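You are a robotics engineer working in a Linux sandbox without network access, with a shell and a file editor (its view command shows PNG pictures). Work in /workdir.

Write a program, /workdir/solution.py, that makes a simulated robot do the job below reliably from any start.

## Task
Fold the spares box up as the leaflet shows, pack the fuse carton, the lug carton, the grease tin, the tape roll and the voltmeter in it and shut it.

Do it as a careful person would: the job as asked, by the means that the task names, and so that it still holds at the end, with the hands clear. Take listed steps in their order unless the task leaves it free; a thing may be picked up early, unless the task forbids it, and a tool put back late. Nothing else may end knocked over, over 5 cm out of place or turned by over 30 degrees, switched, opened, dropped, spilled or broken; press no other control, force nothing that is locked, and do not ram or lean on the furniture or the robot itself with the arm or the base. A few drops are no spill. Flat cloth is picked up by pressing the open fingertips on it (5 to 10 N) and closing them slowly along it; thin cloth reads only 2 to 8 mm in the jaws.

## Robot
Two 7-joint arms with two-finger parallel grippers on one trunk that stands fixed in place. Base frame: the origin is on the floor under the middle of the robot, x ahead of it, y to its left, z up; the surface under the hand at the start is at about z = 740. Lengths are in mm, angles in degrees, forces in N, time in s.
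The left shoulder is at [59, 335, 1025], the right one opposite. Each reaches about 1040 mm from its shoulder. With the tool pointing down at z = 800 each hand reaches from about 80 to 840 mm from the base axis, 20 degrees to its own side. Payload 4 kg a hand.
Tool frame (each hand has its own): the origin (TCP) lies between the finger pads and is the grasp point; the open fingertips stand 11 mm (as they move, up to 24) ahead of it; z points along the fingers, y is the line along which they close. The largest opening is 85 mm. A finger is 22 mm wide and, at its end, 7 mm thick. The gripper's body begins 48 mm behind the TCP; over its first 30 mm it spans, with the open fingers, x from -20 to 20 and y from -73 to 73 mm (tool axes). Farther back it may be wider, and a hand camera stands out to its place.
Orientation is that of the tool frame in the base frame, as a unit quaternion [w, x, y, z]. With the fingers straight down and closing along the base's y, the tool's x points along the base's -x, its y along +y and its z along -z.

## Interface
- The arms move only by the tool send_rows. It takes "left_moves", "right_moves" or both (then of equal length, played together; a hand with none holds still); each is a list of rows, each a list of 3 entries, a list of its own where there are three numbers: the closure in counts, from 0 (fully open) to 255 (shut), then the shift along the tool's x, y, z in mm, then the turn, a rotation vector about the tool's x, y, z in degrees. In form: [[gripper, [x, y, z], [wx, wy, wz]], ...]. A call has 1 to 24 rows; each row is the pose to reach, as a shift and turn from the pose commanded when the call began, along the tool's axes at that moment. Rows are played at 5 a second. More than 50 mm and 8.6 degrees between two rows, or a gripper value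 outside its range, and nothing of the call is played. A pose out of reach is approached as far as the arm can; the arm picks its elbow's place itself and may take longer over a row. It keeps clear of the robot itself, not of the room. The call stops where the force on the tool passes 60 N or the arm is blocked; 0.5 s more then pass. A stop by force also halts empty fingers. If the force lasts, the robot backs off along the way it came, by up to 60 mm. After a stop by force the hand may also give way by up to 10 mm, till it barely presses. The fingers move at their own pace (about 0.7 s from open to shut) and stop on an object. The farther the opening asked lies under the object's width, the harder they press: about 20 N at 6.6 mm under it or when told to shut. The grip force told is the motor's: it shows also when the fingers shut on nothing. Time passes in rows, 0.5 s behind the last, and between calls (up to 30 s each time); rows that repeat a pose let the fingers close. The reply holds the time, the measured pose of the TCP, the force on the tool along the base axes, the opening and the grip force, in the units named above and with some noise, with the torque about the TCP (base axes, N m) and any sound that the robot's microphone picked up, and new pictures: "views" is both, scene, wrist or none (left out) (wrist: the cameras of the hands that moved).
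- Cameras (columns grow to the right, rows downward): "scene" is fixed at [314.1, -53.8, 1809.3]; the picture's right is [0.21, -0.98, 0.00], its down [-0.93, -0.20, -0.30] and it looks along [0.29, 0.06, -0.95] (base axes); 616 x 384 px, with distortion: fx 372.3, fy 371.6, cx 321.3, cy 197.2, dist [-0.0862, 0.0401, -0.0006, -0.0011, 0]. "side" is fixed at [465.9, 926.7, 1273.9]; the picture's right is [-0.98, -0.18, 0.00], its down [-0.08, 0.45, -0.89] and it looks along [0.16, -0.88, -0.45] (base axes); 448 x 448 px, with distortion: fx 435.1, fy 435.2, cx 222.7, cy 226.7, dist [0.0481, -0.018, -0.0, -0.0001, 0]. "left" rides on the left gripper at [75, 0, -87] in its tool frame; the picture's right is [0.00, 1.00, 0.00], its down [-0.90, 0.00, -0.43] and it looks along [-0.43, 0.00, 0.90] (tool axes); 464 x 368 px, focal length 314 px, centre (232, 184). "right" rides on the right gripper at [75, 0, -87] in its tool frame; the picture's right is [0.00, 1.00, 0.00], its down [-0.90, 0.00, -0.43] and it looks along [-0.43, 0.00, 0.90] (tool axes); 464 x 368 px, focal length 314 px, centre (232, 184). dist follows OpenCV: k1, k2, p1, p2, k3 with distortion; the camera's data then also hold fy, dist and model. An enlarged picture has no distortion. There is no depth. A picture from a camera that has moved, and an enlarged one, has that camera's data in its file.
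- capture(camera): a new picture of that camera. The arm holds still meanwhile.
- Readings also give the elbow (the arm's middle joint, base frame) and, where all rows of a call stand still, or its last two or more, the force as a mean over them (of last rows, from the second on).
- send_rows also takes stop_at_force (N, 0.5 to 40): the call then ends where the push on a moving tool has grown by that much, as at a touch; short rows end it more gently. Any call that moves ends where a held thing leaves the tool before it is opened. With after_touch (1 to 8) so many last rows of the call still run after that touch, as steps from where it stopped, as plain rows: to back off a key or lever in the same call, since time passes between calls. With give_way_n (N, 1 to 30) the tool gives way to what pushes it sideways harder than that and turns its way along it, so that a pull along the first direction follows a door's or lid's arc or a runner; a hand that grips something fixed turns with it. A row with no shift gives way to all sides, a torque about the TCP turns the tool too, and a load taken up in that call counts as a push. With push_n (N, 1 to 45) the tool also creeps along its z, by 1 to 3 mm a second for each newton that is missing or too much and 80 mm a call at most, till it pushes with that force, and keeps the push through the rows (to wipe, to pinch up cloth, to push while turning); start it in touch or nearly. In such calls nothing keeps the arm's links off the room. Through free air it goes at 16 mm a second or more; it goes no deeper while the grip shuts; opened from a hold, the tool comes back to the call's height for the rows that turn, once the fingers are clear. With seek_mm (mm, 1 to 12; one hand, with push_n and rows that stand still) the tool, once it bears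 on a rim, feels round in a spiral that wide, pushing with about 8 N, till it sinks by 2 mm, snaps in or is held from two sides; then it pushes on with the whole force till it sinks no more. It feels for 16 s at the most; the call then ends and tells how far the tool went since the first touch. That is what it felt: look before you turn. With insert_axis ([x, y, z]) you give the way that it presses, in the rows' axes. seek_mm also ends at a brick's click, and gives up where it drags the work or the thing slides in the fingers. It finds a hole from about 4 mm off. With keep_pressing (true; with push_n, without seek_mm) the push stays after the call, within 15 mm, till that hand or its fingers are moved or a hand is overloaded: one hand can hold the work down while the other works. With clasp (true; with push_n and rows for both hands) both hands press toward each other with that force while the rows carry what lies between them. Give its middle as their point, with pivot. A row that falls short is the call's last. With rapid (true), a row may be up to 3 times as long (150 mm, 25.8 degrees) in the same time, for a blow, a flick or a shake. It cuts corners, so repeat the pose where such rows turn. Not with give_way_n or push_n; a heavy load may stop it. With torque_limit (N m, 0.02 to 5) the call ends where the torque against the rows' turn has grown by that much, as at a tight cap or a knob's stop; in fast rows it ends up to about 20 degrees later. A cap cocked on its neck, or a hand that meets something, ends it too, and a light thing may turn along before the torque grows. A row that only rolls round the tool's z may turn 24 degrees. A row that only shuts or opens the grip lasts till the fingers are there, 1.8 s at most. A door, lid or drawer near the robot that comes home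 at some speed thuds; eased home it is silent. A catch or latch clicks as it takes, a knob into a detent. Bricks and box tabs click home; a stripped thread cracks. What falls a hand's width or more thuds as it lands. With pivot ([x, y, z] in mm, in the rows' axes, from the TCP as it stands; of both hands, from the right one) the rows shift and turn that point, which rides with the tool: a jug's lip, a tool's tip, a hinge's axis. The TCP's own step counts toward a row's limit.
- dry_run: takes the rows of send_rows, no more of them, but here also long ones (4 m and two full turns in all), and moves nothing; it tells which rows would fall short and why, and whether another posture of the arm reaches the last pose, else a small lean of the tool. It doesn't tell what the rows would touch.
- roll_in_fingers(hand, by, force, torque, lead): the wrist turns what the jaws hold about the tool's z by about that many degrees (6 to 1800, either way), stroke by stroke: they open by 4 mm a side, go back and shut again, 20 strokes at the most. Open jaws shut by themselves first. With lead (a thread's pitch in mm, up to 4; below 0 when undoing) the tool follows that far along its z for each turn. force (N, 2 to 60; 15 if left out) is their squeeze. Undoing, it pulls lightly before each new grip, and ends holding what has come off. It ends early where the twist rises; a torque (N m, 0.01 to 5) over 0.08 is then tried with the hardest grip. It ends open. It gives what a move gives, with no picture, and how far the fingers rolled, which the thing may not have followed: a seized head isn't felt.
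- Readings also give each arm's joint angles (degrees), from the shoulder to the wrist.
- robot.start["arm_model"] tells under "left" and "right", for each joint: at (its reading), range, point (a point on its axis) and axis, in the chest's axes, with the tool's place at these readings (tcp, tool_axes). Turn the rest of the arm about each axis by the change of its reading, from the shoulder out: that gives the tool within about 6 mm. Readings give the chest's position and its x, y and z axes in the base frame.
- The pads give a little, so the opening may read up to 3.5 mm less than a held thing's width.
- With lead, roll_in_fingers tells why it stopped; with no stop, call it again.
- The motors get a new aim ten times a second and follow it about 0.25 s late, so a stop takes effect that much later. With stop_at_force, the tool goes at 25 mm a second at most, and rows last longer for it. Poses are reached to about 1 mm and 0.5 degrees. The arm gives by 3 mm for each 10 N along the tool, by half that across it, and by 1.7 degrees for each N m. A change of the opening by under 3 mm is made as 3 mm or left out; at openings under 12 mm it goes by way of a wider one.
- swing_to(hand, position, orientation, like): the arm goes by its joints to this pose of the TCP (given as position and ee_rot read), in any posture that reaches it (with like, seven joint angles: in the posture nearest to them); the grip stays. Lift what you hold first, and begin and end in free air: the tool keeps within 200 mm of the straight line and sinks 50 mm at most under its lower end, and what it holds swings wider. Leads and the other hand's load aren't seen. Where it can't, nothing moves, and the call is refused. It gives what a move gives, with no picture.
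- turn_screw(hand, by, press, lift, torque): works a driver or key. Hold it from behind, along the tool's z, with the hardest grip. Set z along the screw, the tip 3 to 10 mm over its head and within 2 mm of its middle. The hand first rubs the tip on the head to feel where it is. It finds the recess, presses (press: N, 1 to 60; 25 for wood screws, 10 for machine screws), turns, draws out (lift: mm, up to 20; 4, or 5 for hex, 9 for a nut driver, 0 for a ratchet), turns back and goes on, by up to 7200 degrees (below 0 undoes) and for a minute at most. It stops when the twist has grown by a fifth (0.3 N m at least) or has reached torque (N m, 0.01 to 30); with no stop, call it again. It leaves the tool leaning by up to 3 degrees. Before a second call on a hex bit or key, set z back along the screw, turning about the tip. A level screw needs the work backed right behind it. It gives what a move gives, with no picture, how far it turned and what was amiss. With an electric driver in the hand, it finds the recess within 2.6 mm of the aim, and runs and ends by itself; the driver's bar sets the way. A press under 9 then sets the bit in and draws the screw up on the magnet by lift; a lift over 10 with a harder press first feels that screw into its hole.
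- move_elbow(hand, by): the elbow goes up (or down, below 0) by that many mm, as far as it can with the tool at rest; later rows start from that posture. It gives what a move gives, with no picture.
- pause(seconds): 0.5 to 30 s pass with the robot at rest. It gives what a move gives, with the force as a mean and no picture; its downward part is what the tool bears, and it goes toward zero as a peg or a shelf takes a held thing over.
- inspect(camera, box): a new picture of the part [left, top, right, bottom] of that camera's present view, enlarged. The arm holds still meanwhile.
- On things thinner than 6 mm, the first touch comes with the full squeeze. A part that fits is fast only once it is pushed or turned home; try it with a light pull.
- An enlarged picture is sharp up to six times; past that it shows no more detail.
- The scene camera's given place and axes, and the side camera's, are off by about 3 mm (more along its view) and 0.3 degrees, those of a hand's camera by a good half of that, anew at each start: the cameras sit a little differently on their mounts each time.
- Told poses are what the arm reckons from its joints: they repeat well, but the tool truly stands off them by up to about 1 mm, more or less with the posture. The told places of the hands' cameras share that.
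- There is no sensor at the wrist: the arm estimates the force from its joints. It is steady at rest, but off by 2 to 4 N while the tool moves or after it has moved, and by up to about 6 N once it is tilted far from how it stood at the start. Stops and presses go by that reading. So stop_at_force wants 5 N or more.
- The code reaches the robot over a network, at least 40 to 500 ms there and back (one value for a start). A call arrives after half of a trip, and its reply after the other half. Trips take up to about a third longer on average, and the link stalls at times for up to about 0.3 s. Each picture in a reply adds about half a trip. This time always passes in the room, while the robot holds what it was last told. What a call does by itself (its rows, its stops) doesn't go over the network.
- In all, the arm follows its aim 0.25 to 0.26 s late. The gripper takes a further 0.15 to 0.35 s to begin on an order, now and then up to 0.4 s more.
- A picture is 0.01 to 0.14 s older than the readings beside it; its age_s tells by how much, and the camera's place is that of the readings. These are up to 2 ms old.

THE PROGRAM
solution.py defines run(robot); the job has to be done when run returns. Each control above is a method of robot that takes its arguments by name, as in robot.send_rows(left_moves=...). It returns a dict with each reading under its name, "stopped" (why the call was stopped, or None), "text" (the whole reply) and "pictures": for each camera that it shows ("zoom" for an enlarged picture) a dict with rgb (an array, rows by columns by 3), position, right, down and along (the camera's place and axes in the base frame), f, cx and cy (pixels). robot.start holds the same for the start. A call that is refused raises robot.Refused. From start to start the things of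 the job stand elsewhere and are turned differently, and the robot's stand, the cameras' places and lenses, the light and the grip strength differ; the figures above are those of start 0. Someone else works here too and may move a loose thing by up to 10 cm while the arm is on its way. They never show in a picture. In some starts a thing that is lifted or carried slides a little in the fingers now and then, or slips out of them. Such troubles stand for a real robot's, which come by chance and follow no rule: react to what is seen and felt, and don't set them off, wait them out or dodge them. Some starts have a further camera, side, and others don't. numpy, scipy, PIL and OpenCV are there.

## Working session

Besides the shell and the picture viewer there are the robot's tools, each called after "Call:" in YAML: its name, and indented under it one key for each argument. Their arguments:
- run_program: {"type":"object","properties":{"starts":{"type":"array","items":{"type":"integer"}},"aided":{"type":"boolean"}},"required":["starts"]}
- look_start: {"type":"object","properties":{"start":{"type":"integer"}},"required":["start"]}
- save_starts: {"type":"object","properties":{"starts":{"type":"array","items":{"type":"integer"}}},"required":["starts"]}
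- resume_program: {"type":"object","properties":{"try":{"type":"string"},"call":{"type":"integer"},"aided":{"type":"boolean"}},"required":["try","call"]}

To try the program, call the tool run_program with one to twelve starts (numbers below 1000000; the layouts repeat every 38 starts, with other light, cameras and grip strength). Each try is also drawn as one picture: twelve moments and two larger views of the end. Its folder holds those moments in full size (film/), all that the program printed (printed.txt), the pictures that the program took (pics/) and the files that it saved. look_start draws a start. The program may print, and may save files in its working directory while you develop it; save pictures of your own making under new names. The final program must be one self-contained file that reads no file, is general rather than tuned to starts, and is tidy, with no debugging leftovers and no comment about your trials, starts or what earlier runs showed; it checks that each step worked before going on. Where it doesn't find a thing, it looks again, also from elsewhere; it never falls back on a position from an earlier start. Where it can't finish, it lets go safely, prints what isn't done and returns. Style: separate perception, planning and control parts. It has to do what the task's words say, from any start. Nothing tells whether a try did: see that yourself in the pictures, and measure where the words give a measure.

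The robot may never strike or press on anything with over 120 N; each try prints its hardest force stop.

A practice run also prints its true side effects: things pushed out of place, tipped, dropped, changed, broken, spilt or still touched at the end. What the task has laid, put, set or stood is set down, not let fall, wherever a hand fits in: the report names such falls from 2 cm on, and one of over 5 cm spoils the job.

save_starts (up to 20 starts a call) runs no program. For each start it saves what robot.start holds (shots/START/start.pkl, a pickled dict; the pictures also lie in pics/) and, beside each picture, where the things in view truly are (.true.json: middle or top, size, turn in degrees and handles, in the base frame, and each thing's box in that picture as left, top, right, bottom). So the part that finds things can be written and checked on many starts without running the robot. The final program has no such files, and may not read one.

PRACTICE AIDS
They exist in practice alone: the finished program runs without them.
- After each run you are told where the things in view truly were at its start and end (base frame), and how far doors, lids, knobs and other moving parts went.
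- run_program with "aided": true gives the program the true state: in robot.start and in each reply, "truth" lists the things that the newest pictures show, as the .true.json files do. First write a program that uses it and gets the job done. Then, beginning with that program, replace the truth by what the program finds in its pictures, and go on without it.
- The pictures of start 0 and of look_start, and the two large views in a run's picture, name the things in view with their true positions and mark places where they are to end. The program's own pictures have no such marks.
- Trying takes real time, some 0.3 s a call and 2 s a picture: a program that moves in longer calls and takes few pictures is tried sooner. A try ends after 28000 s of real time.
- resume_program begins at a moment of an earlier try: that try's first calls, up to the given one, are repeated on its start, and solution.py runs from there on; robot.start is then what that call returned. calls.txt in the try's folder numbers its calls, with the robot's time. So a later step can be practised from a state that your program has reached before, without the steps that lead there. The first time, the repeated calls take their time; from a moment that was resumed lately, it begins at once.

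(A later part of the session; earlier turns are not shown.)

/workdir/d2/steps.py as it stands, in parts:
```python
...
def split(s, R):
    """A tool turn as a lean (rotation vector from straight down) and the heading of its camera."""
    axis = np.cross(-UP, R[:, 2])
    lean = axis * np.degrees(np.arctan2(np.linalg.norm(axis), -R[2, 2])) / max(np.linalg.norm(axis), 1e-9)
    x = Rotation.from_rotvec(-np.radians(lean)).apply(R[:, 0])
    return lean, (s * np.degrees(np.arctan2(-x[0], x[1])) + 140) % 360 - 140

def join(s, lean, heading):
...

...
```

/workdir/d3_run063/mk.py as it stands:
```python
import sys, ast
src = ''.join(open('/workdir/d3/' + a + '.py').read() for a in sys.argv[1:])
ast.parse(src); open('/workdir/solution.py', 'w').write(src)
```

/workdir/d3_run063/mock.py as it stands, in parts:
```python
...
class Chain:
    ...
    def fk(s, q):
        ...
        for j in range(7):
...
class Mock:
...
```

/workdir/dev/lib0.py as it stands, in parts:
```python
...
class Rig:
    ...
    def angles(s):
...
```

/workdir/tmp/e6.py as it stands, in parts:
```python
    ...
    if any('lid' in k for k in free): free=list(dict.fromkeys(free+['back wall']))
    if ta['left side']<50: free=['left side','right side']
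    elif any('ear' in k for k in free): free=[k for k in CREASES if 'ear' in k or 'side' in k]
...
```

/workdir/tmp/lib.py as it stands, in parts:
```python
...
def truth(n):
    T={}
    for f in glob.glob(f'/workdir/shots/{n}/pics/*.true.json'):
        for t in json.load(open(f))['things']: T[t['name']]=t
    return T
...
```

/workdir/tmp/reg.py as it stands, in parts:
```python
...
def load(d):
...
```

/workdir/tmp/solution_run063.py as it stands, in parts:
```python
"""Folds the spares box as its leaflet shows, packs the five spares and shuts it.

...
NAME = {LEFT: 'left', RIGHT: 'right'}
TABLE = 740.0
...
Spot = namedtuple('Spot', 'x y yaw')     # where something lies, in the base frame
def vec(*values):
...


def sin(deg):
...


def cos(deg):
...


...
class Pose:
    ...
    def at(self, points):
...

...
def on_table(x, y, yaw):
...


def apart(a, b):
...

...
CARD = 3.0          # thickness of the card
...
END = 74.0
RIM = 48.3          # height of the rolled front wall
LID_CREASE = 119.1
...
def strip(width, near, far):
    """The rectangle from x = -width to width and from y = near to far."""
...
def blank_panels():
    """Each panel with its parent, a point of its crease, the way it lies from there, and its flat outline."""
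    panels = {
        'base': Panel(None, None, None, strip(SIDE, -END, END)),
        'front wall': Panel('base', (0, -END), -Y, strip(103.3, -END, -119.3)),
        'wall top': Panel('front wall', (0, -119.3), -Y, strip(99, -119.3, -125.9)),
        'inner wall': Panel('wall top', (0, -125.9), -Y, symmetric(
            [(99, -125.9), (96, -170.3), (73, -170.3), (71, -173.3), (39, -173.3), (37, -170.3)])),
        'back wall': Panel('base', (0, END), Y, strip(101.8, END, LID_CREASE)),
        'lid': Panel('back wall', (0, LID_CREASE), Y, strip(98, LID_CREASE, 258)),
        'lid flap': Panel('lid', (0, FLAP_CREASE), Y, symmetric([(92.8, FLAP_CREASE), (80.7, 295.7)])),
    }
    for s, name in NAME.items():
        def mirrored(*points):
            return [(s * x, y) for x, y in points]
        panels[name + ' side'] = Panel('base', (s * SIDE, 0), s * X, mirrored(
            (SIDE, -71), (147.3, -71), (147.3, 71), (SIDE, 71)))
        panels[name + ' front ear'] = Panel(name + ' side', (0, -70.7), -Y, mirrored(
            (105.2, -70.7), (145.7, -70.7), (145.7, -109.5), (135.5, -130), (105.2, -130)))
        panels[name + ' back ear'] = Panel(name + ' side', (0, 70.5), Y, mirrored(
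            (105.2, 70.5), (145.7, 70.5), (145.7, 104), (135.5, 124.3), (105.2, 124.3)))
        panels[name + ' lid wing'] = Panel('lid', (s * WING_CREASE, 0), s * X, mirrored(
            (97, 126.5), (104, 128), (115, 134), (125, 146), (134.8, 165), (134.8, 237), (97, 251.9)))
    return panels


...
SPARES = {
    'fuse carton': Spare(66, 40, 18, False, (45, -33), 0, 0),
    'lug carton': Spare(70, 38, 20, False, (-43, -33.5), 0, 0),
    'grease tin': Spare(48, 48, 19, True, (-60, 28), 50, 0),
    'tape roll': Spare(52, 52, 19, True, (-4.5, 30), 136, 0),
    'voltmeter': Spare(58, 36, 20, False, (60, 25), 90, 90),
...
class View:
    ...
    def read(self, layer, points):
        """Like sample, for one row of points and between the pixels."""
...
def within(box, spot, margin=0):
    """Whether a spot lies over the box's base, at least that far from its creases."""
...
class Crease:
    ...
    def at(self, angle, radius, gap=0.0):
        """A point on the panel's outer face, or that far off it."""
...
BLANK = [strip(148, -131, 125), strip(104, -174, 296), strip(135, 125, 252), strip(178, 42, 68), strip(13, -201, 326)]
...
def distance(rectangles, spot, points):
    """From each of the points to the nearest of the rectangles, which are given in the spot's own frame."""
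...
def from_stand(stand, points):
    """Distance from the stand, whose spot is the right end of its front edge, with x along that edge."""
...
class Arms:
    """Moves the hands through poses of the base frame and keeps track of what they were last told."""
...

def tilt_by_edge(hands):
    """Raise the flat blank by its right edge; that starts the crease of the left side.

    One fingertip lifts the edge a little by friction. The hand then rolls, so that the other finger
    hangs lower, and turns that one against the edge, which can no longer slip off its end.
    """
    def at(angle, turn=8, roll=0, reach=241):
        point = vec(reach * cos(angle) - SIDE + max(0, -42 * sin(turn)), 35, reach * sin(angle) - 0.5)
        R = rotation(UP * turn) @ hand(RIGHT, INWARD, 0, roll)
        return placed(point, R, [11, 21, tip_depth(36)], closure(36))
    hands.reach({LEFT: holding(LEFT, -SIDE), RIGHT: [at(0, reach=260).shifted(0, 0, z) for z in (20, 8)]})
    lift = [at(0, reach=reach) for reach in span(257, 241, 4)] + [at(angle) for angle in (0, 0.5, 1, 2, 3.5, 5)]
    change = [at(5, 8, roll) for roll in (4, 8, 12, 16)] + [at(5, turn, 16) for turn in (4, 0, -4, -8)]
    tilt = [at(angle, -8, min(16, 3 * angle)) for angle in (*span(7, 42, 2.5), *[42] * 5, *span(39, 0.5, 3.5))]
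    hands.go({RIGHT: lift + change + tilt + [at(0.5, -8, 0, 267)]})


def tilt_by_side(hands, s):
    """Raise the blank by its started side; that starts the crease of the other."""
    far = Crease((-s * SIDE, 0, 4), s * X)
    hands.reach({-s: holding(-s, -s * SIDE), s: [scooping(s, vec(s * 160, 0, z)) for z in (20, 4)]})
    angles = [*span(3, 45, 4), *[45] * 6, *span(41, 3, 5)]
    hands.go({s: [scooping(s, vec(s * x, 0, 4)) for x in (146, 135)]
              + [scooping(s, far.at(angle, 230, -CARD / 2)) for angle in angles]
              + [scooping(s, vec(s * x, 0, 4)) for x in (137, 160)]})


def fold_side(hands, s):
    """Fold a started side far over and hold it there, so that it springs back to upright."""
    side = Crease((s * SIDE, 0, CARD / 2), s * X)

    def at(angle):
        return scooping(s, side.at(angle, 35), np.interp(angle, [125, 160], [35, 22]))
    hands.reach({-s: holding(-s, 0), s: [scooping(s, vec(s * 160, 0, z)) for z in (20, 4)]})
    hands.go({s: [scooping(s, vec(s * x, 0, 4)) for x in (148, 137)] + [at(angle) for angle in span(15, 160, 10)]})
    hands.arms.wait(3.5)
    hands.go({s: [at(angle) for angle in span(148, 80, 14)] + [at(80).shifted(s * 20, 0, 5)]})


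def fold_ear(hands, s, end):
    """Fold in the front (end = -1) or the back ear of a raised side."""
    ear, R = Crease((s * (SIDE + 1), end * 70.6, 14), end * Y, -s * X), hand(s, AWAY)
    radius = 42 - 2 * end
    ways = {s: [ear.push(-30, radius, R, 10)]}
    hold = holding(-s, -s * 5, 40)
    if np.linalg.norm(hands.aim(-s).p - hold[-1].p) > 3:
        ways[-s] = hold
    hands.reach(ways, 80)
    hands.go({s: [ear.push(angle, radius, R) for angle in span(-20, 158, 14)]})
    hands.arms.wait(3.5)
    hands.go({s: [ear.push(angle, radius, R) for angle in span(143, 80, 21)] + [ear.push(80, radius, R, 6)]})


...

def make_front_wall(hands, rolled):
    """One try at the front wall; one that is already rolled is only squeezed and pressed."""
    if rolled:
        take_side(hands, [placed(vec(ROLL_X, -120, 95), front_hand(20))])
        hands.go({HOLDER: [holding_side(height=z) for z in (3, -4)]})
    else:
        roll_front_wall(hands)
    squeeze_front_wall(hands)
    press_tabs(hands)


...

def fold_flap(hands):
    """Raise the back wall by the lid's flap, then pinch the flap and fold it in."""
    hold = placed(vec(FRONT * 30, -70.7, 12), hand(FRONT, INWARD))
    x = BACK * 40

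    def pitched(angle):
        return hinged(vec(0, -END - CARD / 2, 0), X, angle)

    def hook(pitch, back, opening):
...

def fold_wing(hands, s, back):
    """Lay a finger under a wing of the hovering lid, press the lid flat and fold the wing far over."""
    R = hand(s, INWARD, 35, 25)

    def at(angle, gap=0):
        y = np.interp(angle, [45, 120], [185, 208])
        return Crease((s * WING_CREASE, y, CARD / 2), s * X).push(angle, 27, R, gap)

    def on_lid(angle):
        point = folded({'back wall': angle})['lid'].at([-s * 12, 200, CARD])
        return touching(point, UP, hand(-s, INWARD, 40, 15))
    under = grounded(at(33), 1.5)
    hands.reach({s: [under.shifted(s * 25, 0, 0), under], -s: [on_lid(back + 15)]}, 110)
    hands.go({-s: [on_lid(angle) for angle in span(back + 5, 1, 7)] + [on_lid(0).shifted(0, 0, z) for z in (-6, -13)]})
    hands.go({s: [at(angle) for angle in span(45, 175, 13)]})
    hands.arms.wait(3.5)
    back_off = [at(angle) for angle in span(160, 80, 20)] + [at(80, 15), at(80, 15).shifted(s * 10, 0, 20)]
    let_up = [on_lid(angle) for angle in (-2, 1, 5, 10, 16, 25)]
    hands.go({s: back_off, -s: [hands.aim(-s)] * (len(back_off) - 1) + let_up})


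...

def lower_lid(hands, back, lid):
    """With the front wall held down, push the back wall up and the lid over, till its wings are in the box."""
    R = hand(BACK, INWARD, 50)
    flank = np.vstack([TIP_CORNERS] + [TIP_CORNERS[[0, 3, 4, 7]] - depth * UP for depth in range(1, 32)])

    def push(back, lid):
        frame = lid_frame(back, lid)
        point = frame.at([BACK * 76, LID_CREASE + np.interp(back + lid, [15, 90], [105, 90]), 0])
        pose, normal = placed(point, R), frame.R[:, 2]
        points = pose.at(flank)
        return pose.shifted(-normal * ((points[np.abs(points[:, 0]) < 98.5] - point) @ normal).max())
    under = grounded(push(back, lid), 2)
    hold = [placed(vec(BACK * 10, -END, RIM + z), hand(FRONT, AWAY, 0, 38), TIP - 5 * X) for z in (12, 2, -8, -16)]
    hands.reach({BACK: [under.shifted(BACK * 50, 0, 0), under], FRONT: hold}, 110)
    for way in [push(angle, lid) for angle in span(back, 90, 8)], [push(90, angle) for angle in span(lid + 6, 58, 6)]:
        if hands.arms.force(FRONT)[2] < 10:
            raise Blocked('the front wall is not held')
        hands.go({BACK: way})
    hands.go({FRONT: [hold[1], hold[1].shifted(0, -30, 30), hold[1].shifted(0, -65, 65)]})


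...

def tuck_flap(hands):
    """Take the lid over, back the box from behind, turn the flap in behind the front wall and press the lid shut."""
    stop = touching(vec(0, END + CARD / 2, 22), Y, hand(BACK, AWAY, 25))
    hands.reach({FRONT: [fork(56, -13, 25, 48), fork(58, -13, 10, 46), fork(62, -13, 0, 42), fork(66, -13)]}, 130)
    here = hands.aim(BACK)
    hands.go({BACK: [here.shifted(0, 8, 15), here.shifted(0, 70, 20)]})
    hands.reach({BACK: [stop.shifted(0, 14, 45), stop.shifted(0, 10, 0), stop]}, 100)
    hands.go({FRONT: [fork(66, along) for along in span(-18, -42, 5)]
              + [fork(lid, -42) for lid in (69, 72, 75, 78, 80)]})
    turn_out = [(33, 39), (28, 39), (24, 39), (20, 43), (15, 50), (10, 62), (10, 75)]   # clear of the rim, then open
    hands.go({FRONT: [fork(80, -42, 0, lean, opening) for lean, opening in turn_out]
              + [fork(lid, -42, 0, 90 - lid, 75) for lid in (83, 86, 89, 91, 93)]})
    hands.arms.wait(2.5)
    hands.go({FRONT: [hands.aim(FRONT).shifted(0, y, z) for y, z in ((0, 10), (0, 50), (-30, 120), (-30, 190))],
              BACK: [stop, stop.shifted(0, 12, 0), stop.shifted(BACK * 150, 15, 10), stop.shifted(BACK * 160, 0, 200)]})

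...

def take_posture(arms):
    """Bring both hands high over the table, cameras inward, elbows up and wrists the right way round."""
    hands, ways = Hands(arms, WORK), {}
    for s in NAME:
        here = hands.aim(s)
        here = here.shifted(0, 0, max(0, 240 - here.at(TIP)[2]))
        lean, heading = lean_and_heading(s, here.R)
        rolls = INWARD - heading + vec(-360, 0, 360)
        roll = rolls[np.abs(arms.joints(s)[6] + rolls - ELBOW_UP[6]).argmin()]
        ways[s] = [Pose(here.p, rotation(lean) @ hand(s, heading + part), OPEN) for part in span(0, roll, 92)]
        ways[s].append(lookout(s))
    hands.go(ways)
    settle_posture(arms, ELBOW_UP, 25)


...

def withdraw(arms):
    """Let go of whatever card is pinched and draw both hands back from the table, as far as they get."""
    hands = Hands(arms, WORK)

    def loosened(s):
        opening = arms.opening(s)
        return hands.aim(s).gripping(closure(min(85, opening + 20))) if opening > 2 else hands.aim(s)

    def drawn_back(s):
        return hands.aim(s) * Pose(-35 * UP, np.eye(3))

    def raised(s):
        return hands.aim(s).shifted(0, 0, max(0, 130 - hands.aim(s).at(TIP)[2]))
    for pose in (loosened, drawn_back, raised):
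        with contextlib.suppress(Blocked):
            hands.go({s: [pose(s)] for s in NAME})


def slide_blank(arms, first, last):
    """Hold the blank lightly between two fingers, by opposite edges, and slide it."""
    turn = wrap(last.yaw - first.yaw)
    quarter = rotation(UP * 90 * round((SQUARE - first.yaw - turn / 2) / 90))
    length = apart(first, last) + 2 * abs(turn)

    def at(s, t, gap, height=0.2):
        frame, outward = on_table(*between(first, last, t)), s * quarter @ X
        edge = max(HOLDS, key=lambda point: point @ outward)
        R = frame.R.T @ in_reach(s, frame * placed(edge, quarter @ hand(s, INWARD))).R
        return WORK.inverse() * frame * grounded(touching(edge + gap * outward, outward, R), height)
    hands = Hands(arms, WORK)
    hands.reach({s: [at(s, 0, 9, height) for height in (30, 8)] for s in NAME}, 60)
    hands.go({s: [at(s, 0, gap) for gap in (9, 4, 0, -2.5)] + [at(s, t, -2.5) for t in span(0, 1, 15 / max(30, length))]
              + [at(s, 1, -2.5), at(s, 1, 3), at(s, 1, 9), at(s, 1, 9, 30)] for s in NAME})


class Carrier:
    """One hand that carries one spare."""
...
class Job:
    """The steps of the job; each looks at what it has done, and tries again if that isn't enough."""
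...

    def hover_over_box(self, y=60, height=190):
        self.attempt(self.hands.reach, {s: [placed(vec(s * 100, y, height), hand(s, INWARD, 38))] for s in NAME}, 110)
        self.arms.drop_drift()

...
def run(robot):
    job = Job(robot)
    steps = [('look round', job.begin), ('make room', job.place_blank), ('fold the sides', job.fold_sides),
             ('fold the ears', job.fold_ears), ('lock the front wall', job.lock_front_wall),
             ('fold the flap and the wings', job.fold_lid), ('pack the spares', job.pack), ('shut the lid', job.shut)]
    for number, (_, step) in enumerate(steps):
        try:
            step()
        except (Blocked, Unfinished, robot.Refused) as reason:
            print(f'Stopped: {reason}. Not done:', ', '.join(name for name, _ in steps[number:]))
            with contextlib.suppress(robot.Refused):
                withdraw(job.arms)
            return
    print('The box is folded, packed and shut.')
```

```bash
cd /workdir; cat > tmp/mc.py <<'E'
"""Whole job on the kinematic mock; reports how near the two arms come.  mc.py dir seed0 seed1"""
import sys, json, glob, time, os; sys.path.insert(0, '/workdir/d3')
from mock import *
DIR = sys.argv[1]
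exec(''.join(open(f'/workdir/{DIR}/{n}.py').read() for n in ('geom', 'model', 'see', 'poses', 'plan', 'ctrl', 'fold', 'job')))
os.chdir('/tmp')
def truth(n):
    T = {}
    for f in glob.glob(f'/workdir/shots/{n}/pics/*.true.json'):
        for t in json.load(open(f))['things']: T[t['name']] = t
    return T
KNOWN = {}
for f in sorted(glob.glob('/workdir/runs/0[3-6]*_start*/look0[2-9].pkl')):
    n = int(f.split('start')[1].split('/')[0]) % 38
    if len(KNOWN.get(n, {})) >= 1 and all(k in KNOWN[n] for k in [*SPARES, 'leaflet']): continue
    KNOWN[n] = {**pickle.load(open(f, 'rb'))['truth'], **KNOWN.get(n, {})}
class Eyes:
    def __init__(s, arms):
        T = {**KNOWN.get(N, {}), **truth(N)}; t = T['spares box']; s.box = Spot(*t['centre'][:2], t['yaw']); s.angles = {}; s.fallen = set(); s.arms = arms
        s.spares = {k: Spot(*T[k]['centre'][:2], T[k]['yaw']) for k in SPARES}; s.stand = None
        if 'leaflet' in T:
            t = T['leaflet']; s.stand = Spot(*on_table(*t['centre'][:2], t['yaw']).at([210, -96.5, 0])[:2], t['yaw'] + 180)
        globals()['E'] = s; s.goal = None
    def survey(s, *a): pass
    def calibrate(s): s.angles = {'left side': 0, 'right side': 0}
    def floor(s, spot): return CARD if within(s.box, spot) else 0
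    def look_at_box(s, *g): return True
    def look_into_box(s): return list(SPARES)
    def look_at_spare(s, h, name, floor):
        if floor > 20: return None
        p = s.spares[name]
        if not within(s.box, p) and RNG.random() < MOVE:
            for _ in range(20):
                a, r = RNG.uniform(0, 360), RNG.uniform(30, 100); q = Spot(p.x + r * cos(a), p.y + r * sin(a), p.yaw + RNG.uniform(-30, 30))
                if q.x > 290 and distance(BLANK, s.box, vec(q.x, q.y, TABLE)) > 45 and from_stand(s.stand, vec(q.x, q.y, TABLE)) > 60 and all(apart(q, o) > 80 for k, o in s.spares.items() if k != name):
                    s.spares[name] = q; break
        return s.spares[name]
MARK = []
def hook(name, after=None):
    f = globals()[name]
    def g(*a):
        MARK.append((len(m.trace), name)); r = f(*a)
        if after: after(*a)
        return r
    globals()[name] = g
def setter(**k): return lambda *a: E.angles.update({n.replace('_', ' '): v for n, v in k.items()})
hook('take_posture'); hook('withdraw'); hook('slide_blank', lambda arms, a, b: setattr(E, 'box', b))
hook('tilt_by_edge', setter(left_side=16)); hook('tilt_by_side', setter(right_side=16))
hook('fold_side', lambda h, s: E.angles.update({NAME[s] + ' side': 84}))
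hook('fold_ear', lambda h, s, e: E.angles.update({NAME[s] + (' front ear' if e < 0 else ' back ear'): 88}))
hook('make_front_wall', lambda h, r: (E.angles.update({'front wall': 89}), setattr(E.arms, 'clicks', 2)))
hook('fold_flap', setter(lid_flap=59, back_wall=20)); hook('fold_wing', lambda h, s, b: E.angles.update({NAME[s] + ' lid wing': 87, 'back wall': 16}))
hook('lower_lid', setter(back_wall=88, lid=58)); hook('tuck_flap', setter(lid=93, lid_flap=85))
def mhook(cls, name):
    f = getattr(cls, name)
    def g(self, *a, **k):
        MARK.append((len(m.trace), name + (f' {NAME[self.s]} {self.name}' if cls is Carrier else ''))); return f(self, *a, **k)
    setattr(cls, name, g)
for c, n in ((Job, 'survey'), (Job, 'hover_over_box'), (Carrier, 'take'), (Carrier, 'put')): mhook(c, n)
Carrier.holds = lambda s: True
_put = Carrier.put
def put(s, goal, jaws): r = _put(s, goal, jaws); E.spares[s.name] = goal; return r
Carrier.put = put
Arms.force = lambda a, s: vec(0, 0, 20)
def spheres(c, q, g):
    p, R, P, A = c.fk(q); w = (85 - g / 3) / 2; k = 38 + w * 0.45
    L = [(0, s * (w + 5), z, 13) for s in (-1, 1) for z in (8, -12)] + [(0, s * k, -45, 20) for s in (-1, 1)] + [(0, 0, -70, 38), (70, 0, -100, 26)] + [(0, 0, z, 46) for z in (-120, -170, -215, -260, -310)]
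    L = np.array(L, float); W = p + R @ [0, 0, -310]; t = np.linspace(0, 1, 8)[1:, None]
    return np.vstack([p + L[:, :3] @ R.T, W + t * (P[3] - W), P[3] + t * (P[1] - P[3])]), np.r_[L[:, 3], [46] * 14]
def clearance(d):
    (a, ra), (b, rb) = (spheres(m.c[h], d[h][0], d[h][2]) for h in ('left', 'right'))
    D = np.linalg.norm(a[:, None] - b[None], axis=-1) - ra[:, None] - rb[None]; return D.min(), np.unravel_index(D.argmin(), D.shape)
WORST = {}
for seed in range(int(sys.argv[2]), int(sys.argv[3])):
    N = seed % 38; RNG = np.random.default_rng(seed); MOVE = 0 if seed < 38 else 0.2; m = Mock(N); MARK.clear()
    try: j = Job(m)
    except KeyError as e: print(seed, 'no truth of', e); continue
    import io
    with contextlib.redirect_stdout(io.StringIO()) as o: run(m)
    C = [clearance(d) for _, d in m.trace]; out = []
    for (k, name), (k2, _) in zip(MARK, MARK[1:] + [(len(C), '')]):
        if k2 > k:
            i = min(range(k, k2), key=lambda i: C[i][0]); key = name.split()[0]; WORST.setdefault(key, []).append(C[i][0])
            if C[i][0] < 60 and key in ('take', 'put', 'survey', 'hover_over_box', 'slide_blank', 'take_posture', 'withdraw') or C[i][0] < 15:
                out.append(f'{name}@{i - k}:{C[i][0]:.0f}{tuple(map(int, C[i][1]))}')
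    print(seed, f'y{E.box.y:.0f} t{m.t:.0f}', '' if 'folded, packed' in o.getvalue() else o.getvalue().strip()[:60], ' '.join(out), flush=True)
print({k: np.percentile(v, [0, 10, 50]).round().tolist() for k, v in WORST.items()})
E
time (python tmp/mc.py d3 0 38 > tmp/r1.txt 2>&1 & python tmp/mc.py d3 38 76 > tmp/r2.txt 2>&1; wait); cut -c1-330 tmp/r1.txt tmp/r2.txt | grep -v "t[0-9]* *$"; tail -1 tmp/r1.txt
```

```text
0 y-80 t462  hover_over_box@2:57(5, 5) hover_over_box@2:57(4, 4) make_front_wall@55:13(5, 5)
1 y-50 t437  hover_over_box@2:57(5, 5) hover_over_box@2:57(4, 4) make_front_wall@55:13(5, 5)
2 y-50 t508  hover_over_box@2:57(5, 5) hover_over_box@2:57(4, 4) make_front_wall@55:13(5, 5)
3 y-50 t475  hover_over_box@2:57(5, 5) hover_over_box@2:57(4, 4) make_front_wall@55:13(5, 5)
4 y-30 t408  hover_over_box@2:57(5, 5) hover_over_box@2:57(4, 4) make_front_wall@55:13(5, 5)
5 y-50 t490  hover_over_box@2:57(5, 5) hover_over_box@2:57(4, 4) make_front_wall@55:13(5, 5)
6 y-60 t413  hover_over_box@2:57(5, 5) hover_over_box@2:57(4, 4) make_front_wall@55:13(5, 5)
7 y-160 t437  hover_over_box@2:57(5, 5) hover_over_box@2:57(4, 4) make_front_wall@55:13(5, 5) put left fuse carton@20:30(12, 7) take left lug carton@5:10(7, 0) take right grease tin@4:-13(7, 0)
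8 y-50 t413  hover_over_box@2:57(5, 5) hover_over_box@2:57(4, 4) make_front_wall@55:13(5, 5)
9 y-50 t510  hover_over_box@2:57(5, 5) hover_over_box@2:57(4, 4) make_front_wall@55:13(5, 5)
10 y-60 t432  hover_over_box@2:57(5, 5) hover_over_box@2:57(4, 4) make_front_wall@55:13(5, 5)
11 y-90 t466  hover_over_box@2:57(5, 5) hover_over_box@2:57(4, 4) make_front_wall@55:13(5, 5)
12 y-40 t434  hover_over_box@2:57(5, 5) hover_over_box@2:57(4, 4) make_front_wall@55:13(5, 5)
13 y-80 t471  hover_over_box@2:57(5, 5) hover_over_box@2:57(4, 4) make_front_wall@55:13(5, 5) take right tape roll@6:-0(5, 2)
14 y-60 t427  hover_over_box@2:57(5, 5) hover_over_box@2:57(4, 4) make_front_wall@55:13(5, 5)
15 y-50 t489  hover_over_box@2:57(5, 5) hover_over_box@2:57(4, 4) make_front_wall@55:13(5, 5)
16 y-60 t438  hover_over_box@2:57(5, 5) hover_over_box@2:57(4, 4) make_front_wall@55:13(5, 5)
17 y-70 t456  hover_over_box@2:57(5, 5) hover_over_box@2:57(4, 4) make_front_wall@55:13(5, 5)
18 y-40 t456  hover_over_box@2:57(5, 5) hover_over_box@2:57(4, 4) make_front_wall@55:13(5, 5)
19 y-110 t469  hover_over_box@2:57(5, 5) hover_over_box@2:57(4, 4) make_front_wall@55:13(5, 5)
20 y-60 t443  hover_over_box@2:57(5, 5) hover_over_box@2:57(4, 4) make_front_wall@55:13(5, 5)
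21 y-50 t447  hover_over_box@2:57(5, 5) hover_over_box@2:57(4, 4) make_front_wall@55:13(5, 5)
22 y-170 t422  hover_over_box@2:57(5, 5) hover_over_box@2:57(4, 4) make_front_wall@55:13(5, 5) take right grease tin@8:-36(7, 7)
23 y-100 t512  hover_over_box@2:57(5, 5) hover_over_box@2:57(4, 4) make_front_wall@55:13(5, 5)
24 y-90 t495  hover_over_box@2:57(5, 5) hover_over_box@2:57(4, 4) make_front_wall@55:13(5, 5)
25 y-50 t483  hover_over_box@2:57(5, 5) hover_over_box@2:57(4, 4) make_front_wall@55:13(5, 5)
26 y-50 t489  hover_over_box@2:57(5, 5) hover_over_box@2:57(4, 4) make_front_wall@55:13(5, 5)
27 y-50 t480  hover_over_box@2:57(5, 5) hover_over_box@2:57(4, 4) make_front_wall@55:13(5, 5)
28 y-80 t443  hover_over_box@2:57(5, 5) hover_over_box@2:57(4, 4) make_front_wall@55:13(5, 5)
29 y-60 t425  hover_over_box@2:57(5, 5) hover_over_box@2:57(4, 4) make_front_wall@55:13(5, 5)
30 y-60 t409  hover_over_box@2:57(5, 5) hover_over_box@2:57(4, 4) make_front_wall@55:13(5, 5)
31 y-50 t454  hover_over_box@2:57(5, 5) hover_over_box@2:57(4, 4) make_front_wall@55:13(5, 5)
32 y-50 t434  hover_over_box@2:57(5, 5) hover_over_box@2:57(4, 4) make_front_wall@55:13(5, 5)
33 y-160 t462  hover_over_box@2:57(5, 5) hover_over_box@2:57(4, 4) make_front_wall@55:13(5, 5) put left fuse carton@22:36(12, 7) take left lug carton@4:36(11, 7)
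34 y-30 t437  hover_over_box@2:57(5, 5) hover_over_box@2:57(4, 4) make_front_wall@55:13(5, 5)
35 y-60 t409  hover_over_box@2:57(5, 5) hover_over_box@2:57(4, 4) make_front_wall@55:13(5, 5)
36 y-50 t449  hover_over_box@2:57(5, 5) hover_over_box@2:57(4, 4) make_front_wall@55:13(5, 5)
37 y-30 t446  hover_over_box@2:57(5, 5) hover_over_box@2:57(4, 4) make_front_wall@55:13(5, 5)
{'take_posture': [151.0, 177.0, 239.0], 'survey': [143.0, 143.0, 266.0], 'take': [-36.0, 118.0, 194.0], 'put': [30.0, 129.0, 250.0], 'slide_blank': [112.0, 119.0, 120.0], 'hover_over_box': [57.0, 57.0, 124.0], 'tilt_by_edge': [151.0, 151.0, 151.0], 'tilt_by_side': [139.0, 139.0, 139.0], 'fold_side': [24.0, 24.0, 24.0], 'fold_ear
38 y-80 t478  hover_over_box@2:57(5, 5) hover_over_box@2:57(4, 4) make_front_wall@55:13(5, 5)
39 y-50 t456  hover_over_box@2:57(5, 5) hover_over_box@2:57(4, 4) make_front_wall@55:13(5, 5)
40 y-50 t558  hover_over_box@2:57(5, 5) hover_over_box@2:57(4, 4) make_front_wall@55:13(5, 5)
41 y-50 t524  hover_over_box@2:57(5, 5) hover_over_box@2:57(4, 4) make_front_wall@55:13(5, 5)
42 y-30 t428  hover_over_box@2:57(5, 5) hover_over_box@2:57(4, 4) make_front_wall@55:13(5, 5)
43 y-50 t486  hover_over_box@2:57(5, 5) hover_over_box@2:57(4, 4) make_front_wall@55:13(5, 5)
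44 y-60 t452  hover_over_box@2:57(5, 5) hover_over_box@2:57(4, 4) make_front_wall@55:13(5, 5)
45 y-160 t437  hover_over_box@2:57(5, 5) hover_over_box@2:57(4, 4) make_front_wall@55:13(5, 5) put left fuse carton@20:30(12, 7) take left lug carton@5:10(7, 0) take right grease tin@4:-13(7, 0)
46 y-50 t443  hover_over_box@2:57(5, 5) hover_over_box@2:57(4, 4) make_front_wall@55:13(5, 5)
47 y-50 t540  hover_over_box@2:57(5, 5) hover_over_box@2:57(4, 4) make_front_wall@55:13(5, 5)
48 y-60 t432  hover_over_box@2:57(5, 5) hover_over_box@2:57(4, 4) make_front_wall@55:13(5, 5)
49 y-90 t493  hover_over_box@2:57(5, 5) hover_over_box@2:57(4, 4) make_front_wall@55:13(5, 5)
50 y-40 t496  hover_over_box@2:57(5, 5) hover_over_box@2:57(4, 4) make_front_wall@55:13(5, 5)
51 y-80 t479  hover_over_box@2:57(5, 5) hover_over_box@2:57(4, 4) make_front_wall@55:13(5, 5) take right tape roll@6:-0(5, 2)
52 y-60 t471  hover_over_box@2:57(5, 5) hover_over_box@2:57(4, 4) make_front_wall@55:13(5, 5)
53 y-50 t532  hover_over_box@2:57(5, 5) hover_over_box@2:57(4, 4) make_front_wall@55:13(5, 5)
54 y-60 t456  hover_over_box@2:57(5, 5) hover_over_box@2:57(4, 4) make_front_wall@55:13(5, 5)
55 y-70 t489  hover_over_box@2:57(5, 5) hover_over_box@2:57(4, 4) make_front_wall@55:13(5, 5)
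56 y-40 t494  hover_over_box@2:57(5, 5) hover_over_box@2:57(4, 4) make_front_wall@55:13(5, 5)
57 y-110 t525  hover_over_box@2:57(5, 5) hover_over_box@2:57(4, 4) make_front_wall@55:13(5, 5)
58 y-60 t452  hover_over_box@2:57(5, 5) hover_over_box@2:57(4, 4) make_front_wall@55:13(5, 5)
59 y-50 t548  hover_over_box@2:57(5, 5) hover_over_box@2:57(4, 4) make_front_wall@55:13(5, 5)
60 y-170 t450  hover_over_box@2:57(5, 5) hover_over_box@2:57(4, 4) make_front_wall@55:13(5, 5) hover_over_box@11:37(5, 5) put left fuse carton@20:22(12, 7) take left lug carton@1:22(11, 7) take right grease tin@8:-36(7, 7)
61 y-100 t526  hover_over_box@2:57(5, 5) hover_over_box@2:57(4, 4) make_front_wall@55:13(5, 5)
62 y-90 t506  hover_over_box@2:57(5, 5) hover_over_box@2:57(4, 4) make_front_wall@55:13(5, 5)
63 y-50 t513  hover_over_box@2:57(5, 5) hover_over_box@2:57(4, 4) make_front_wall@55:13(5, 5)
64 y-50 t576  hover_over_box@2:57(5, 5) hover_over_box@2:57(4, 4) make_front_wall@55:13(5, 5)
65 y-50 t603  hover_over_box@2:57(5, 5) hover_over_box@2:57(4, 4) make_front_wall@55:13(5, 5)
66 y-80 t477  hover_over_box@2:57(5, 5) hover_over_box@2:57(4, 4) make_front_wall@55:13(5, 5)
67 y-60 t445  hover_over_box@2:57(5, 5) hover_over_box@2:57(4, 4) make_front_wall@55:13(5, 5)
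68 y-60 t452  hover_over_box@2:57(5, 5) hover_over_box@2:57(4, 4) make_front_wall@55:13(5, 5)
69 y-50 t470  hover_over_box@2:57(5, 5) hover_over_box@2:57(4, 4) make_front_wall@55:13(5, 5)
70 y-50 t469  hover_over_box@2:57(5, 5) hover_over_box@2:57(4, 4) make_front_wall@55:13(5, 5)
71 y-160 t496  hover_over_box@2:57(5, 5) hover_over_box@2:57(4, 4) make_front_wall@55:13(5, 5) put left fuse carton@22:36(12, 7) take left lug carton@4:36(11, 7)
72 y-30 t529  hover_over_box@2:57(5, 5) hover_over_box@2:57(4, 4) make_front_wall@55:13(5, 5)
73 y-60 t475  hover_over_box@2:57(5, 5) hover_over_box@2:57(4, 4) make_front_wall@55:13(5, 5)
74 y-50 t467  hover_over_box@2:57(5, 5) hover_over_box@2:57(4, 4) make_front_wall@55:13(5, 5)
75 y-30 t450  hover_over_box@2:57(5, 5) hover_over_box@2:57(4, 4) make_front_wall@55:13(5, 5)
{'take_posture': [151.0, 177.0, 239.0], 'survey': [143.0, 143.0, 266.0], 'take': [-36.0, 130.0, 190.0], 'put': [22.0, 126.0, 252.0], 'slide_blank': [112.0, 119.0, 120.0], 'hover_over_box': [37.0, 57.0, 153.0], 'tilt_by_edge': [151.0, 151.0, 151.0], 'tilt_by_side': [139.0, 139.0, 139.0], 'fold_side': [24.0, 24.0, 24.0], 'fold_ear
{'take_posture': [151.0, 177.0, 239.0], 'survey': [143.0, 143.0, 266.0], 'take': [-36.0, 118.0, 194.0], 'put': [30.0, 129.0, 250.0], 'slide_blank': [112.0, 119.0, 120.0], 'hover_over_box': [57.0, 57.0, 124.0], 'tilt_by_edge': [151.0, 151.0, 151.0], 'tilt_by_side': [139.0, 139.0, 139.0], 'fold_side': [24.0, 24.0, 24.0], 'fold_ear': [20.0, 20.0, 24.0], 'make_front_wall': [13.0, 13.0, 13.0], 'fold_flap': [49.0, 49.0, 49.0], 'fold_wing': [45.0, 45.0, 45.0], 'lower_lid': [80.0, 80.0, 80.0], 'tuck_flap': [37.0, 37.0, 37.0]}
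real	1m47.900s
user	3m21.739s
sys	0m0.486s
```

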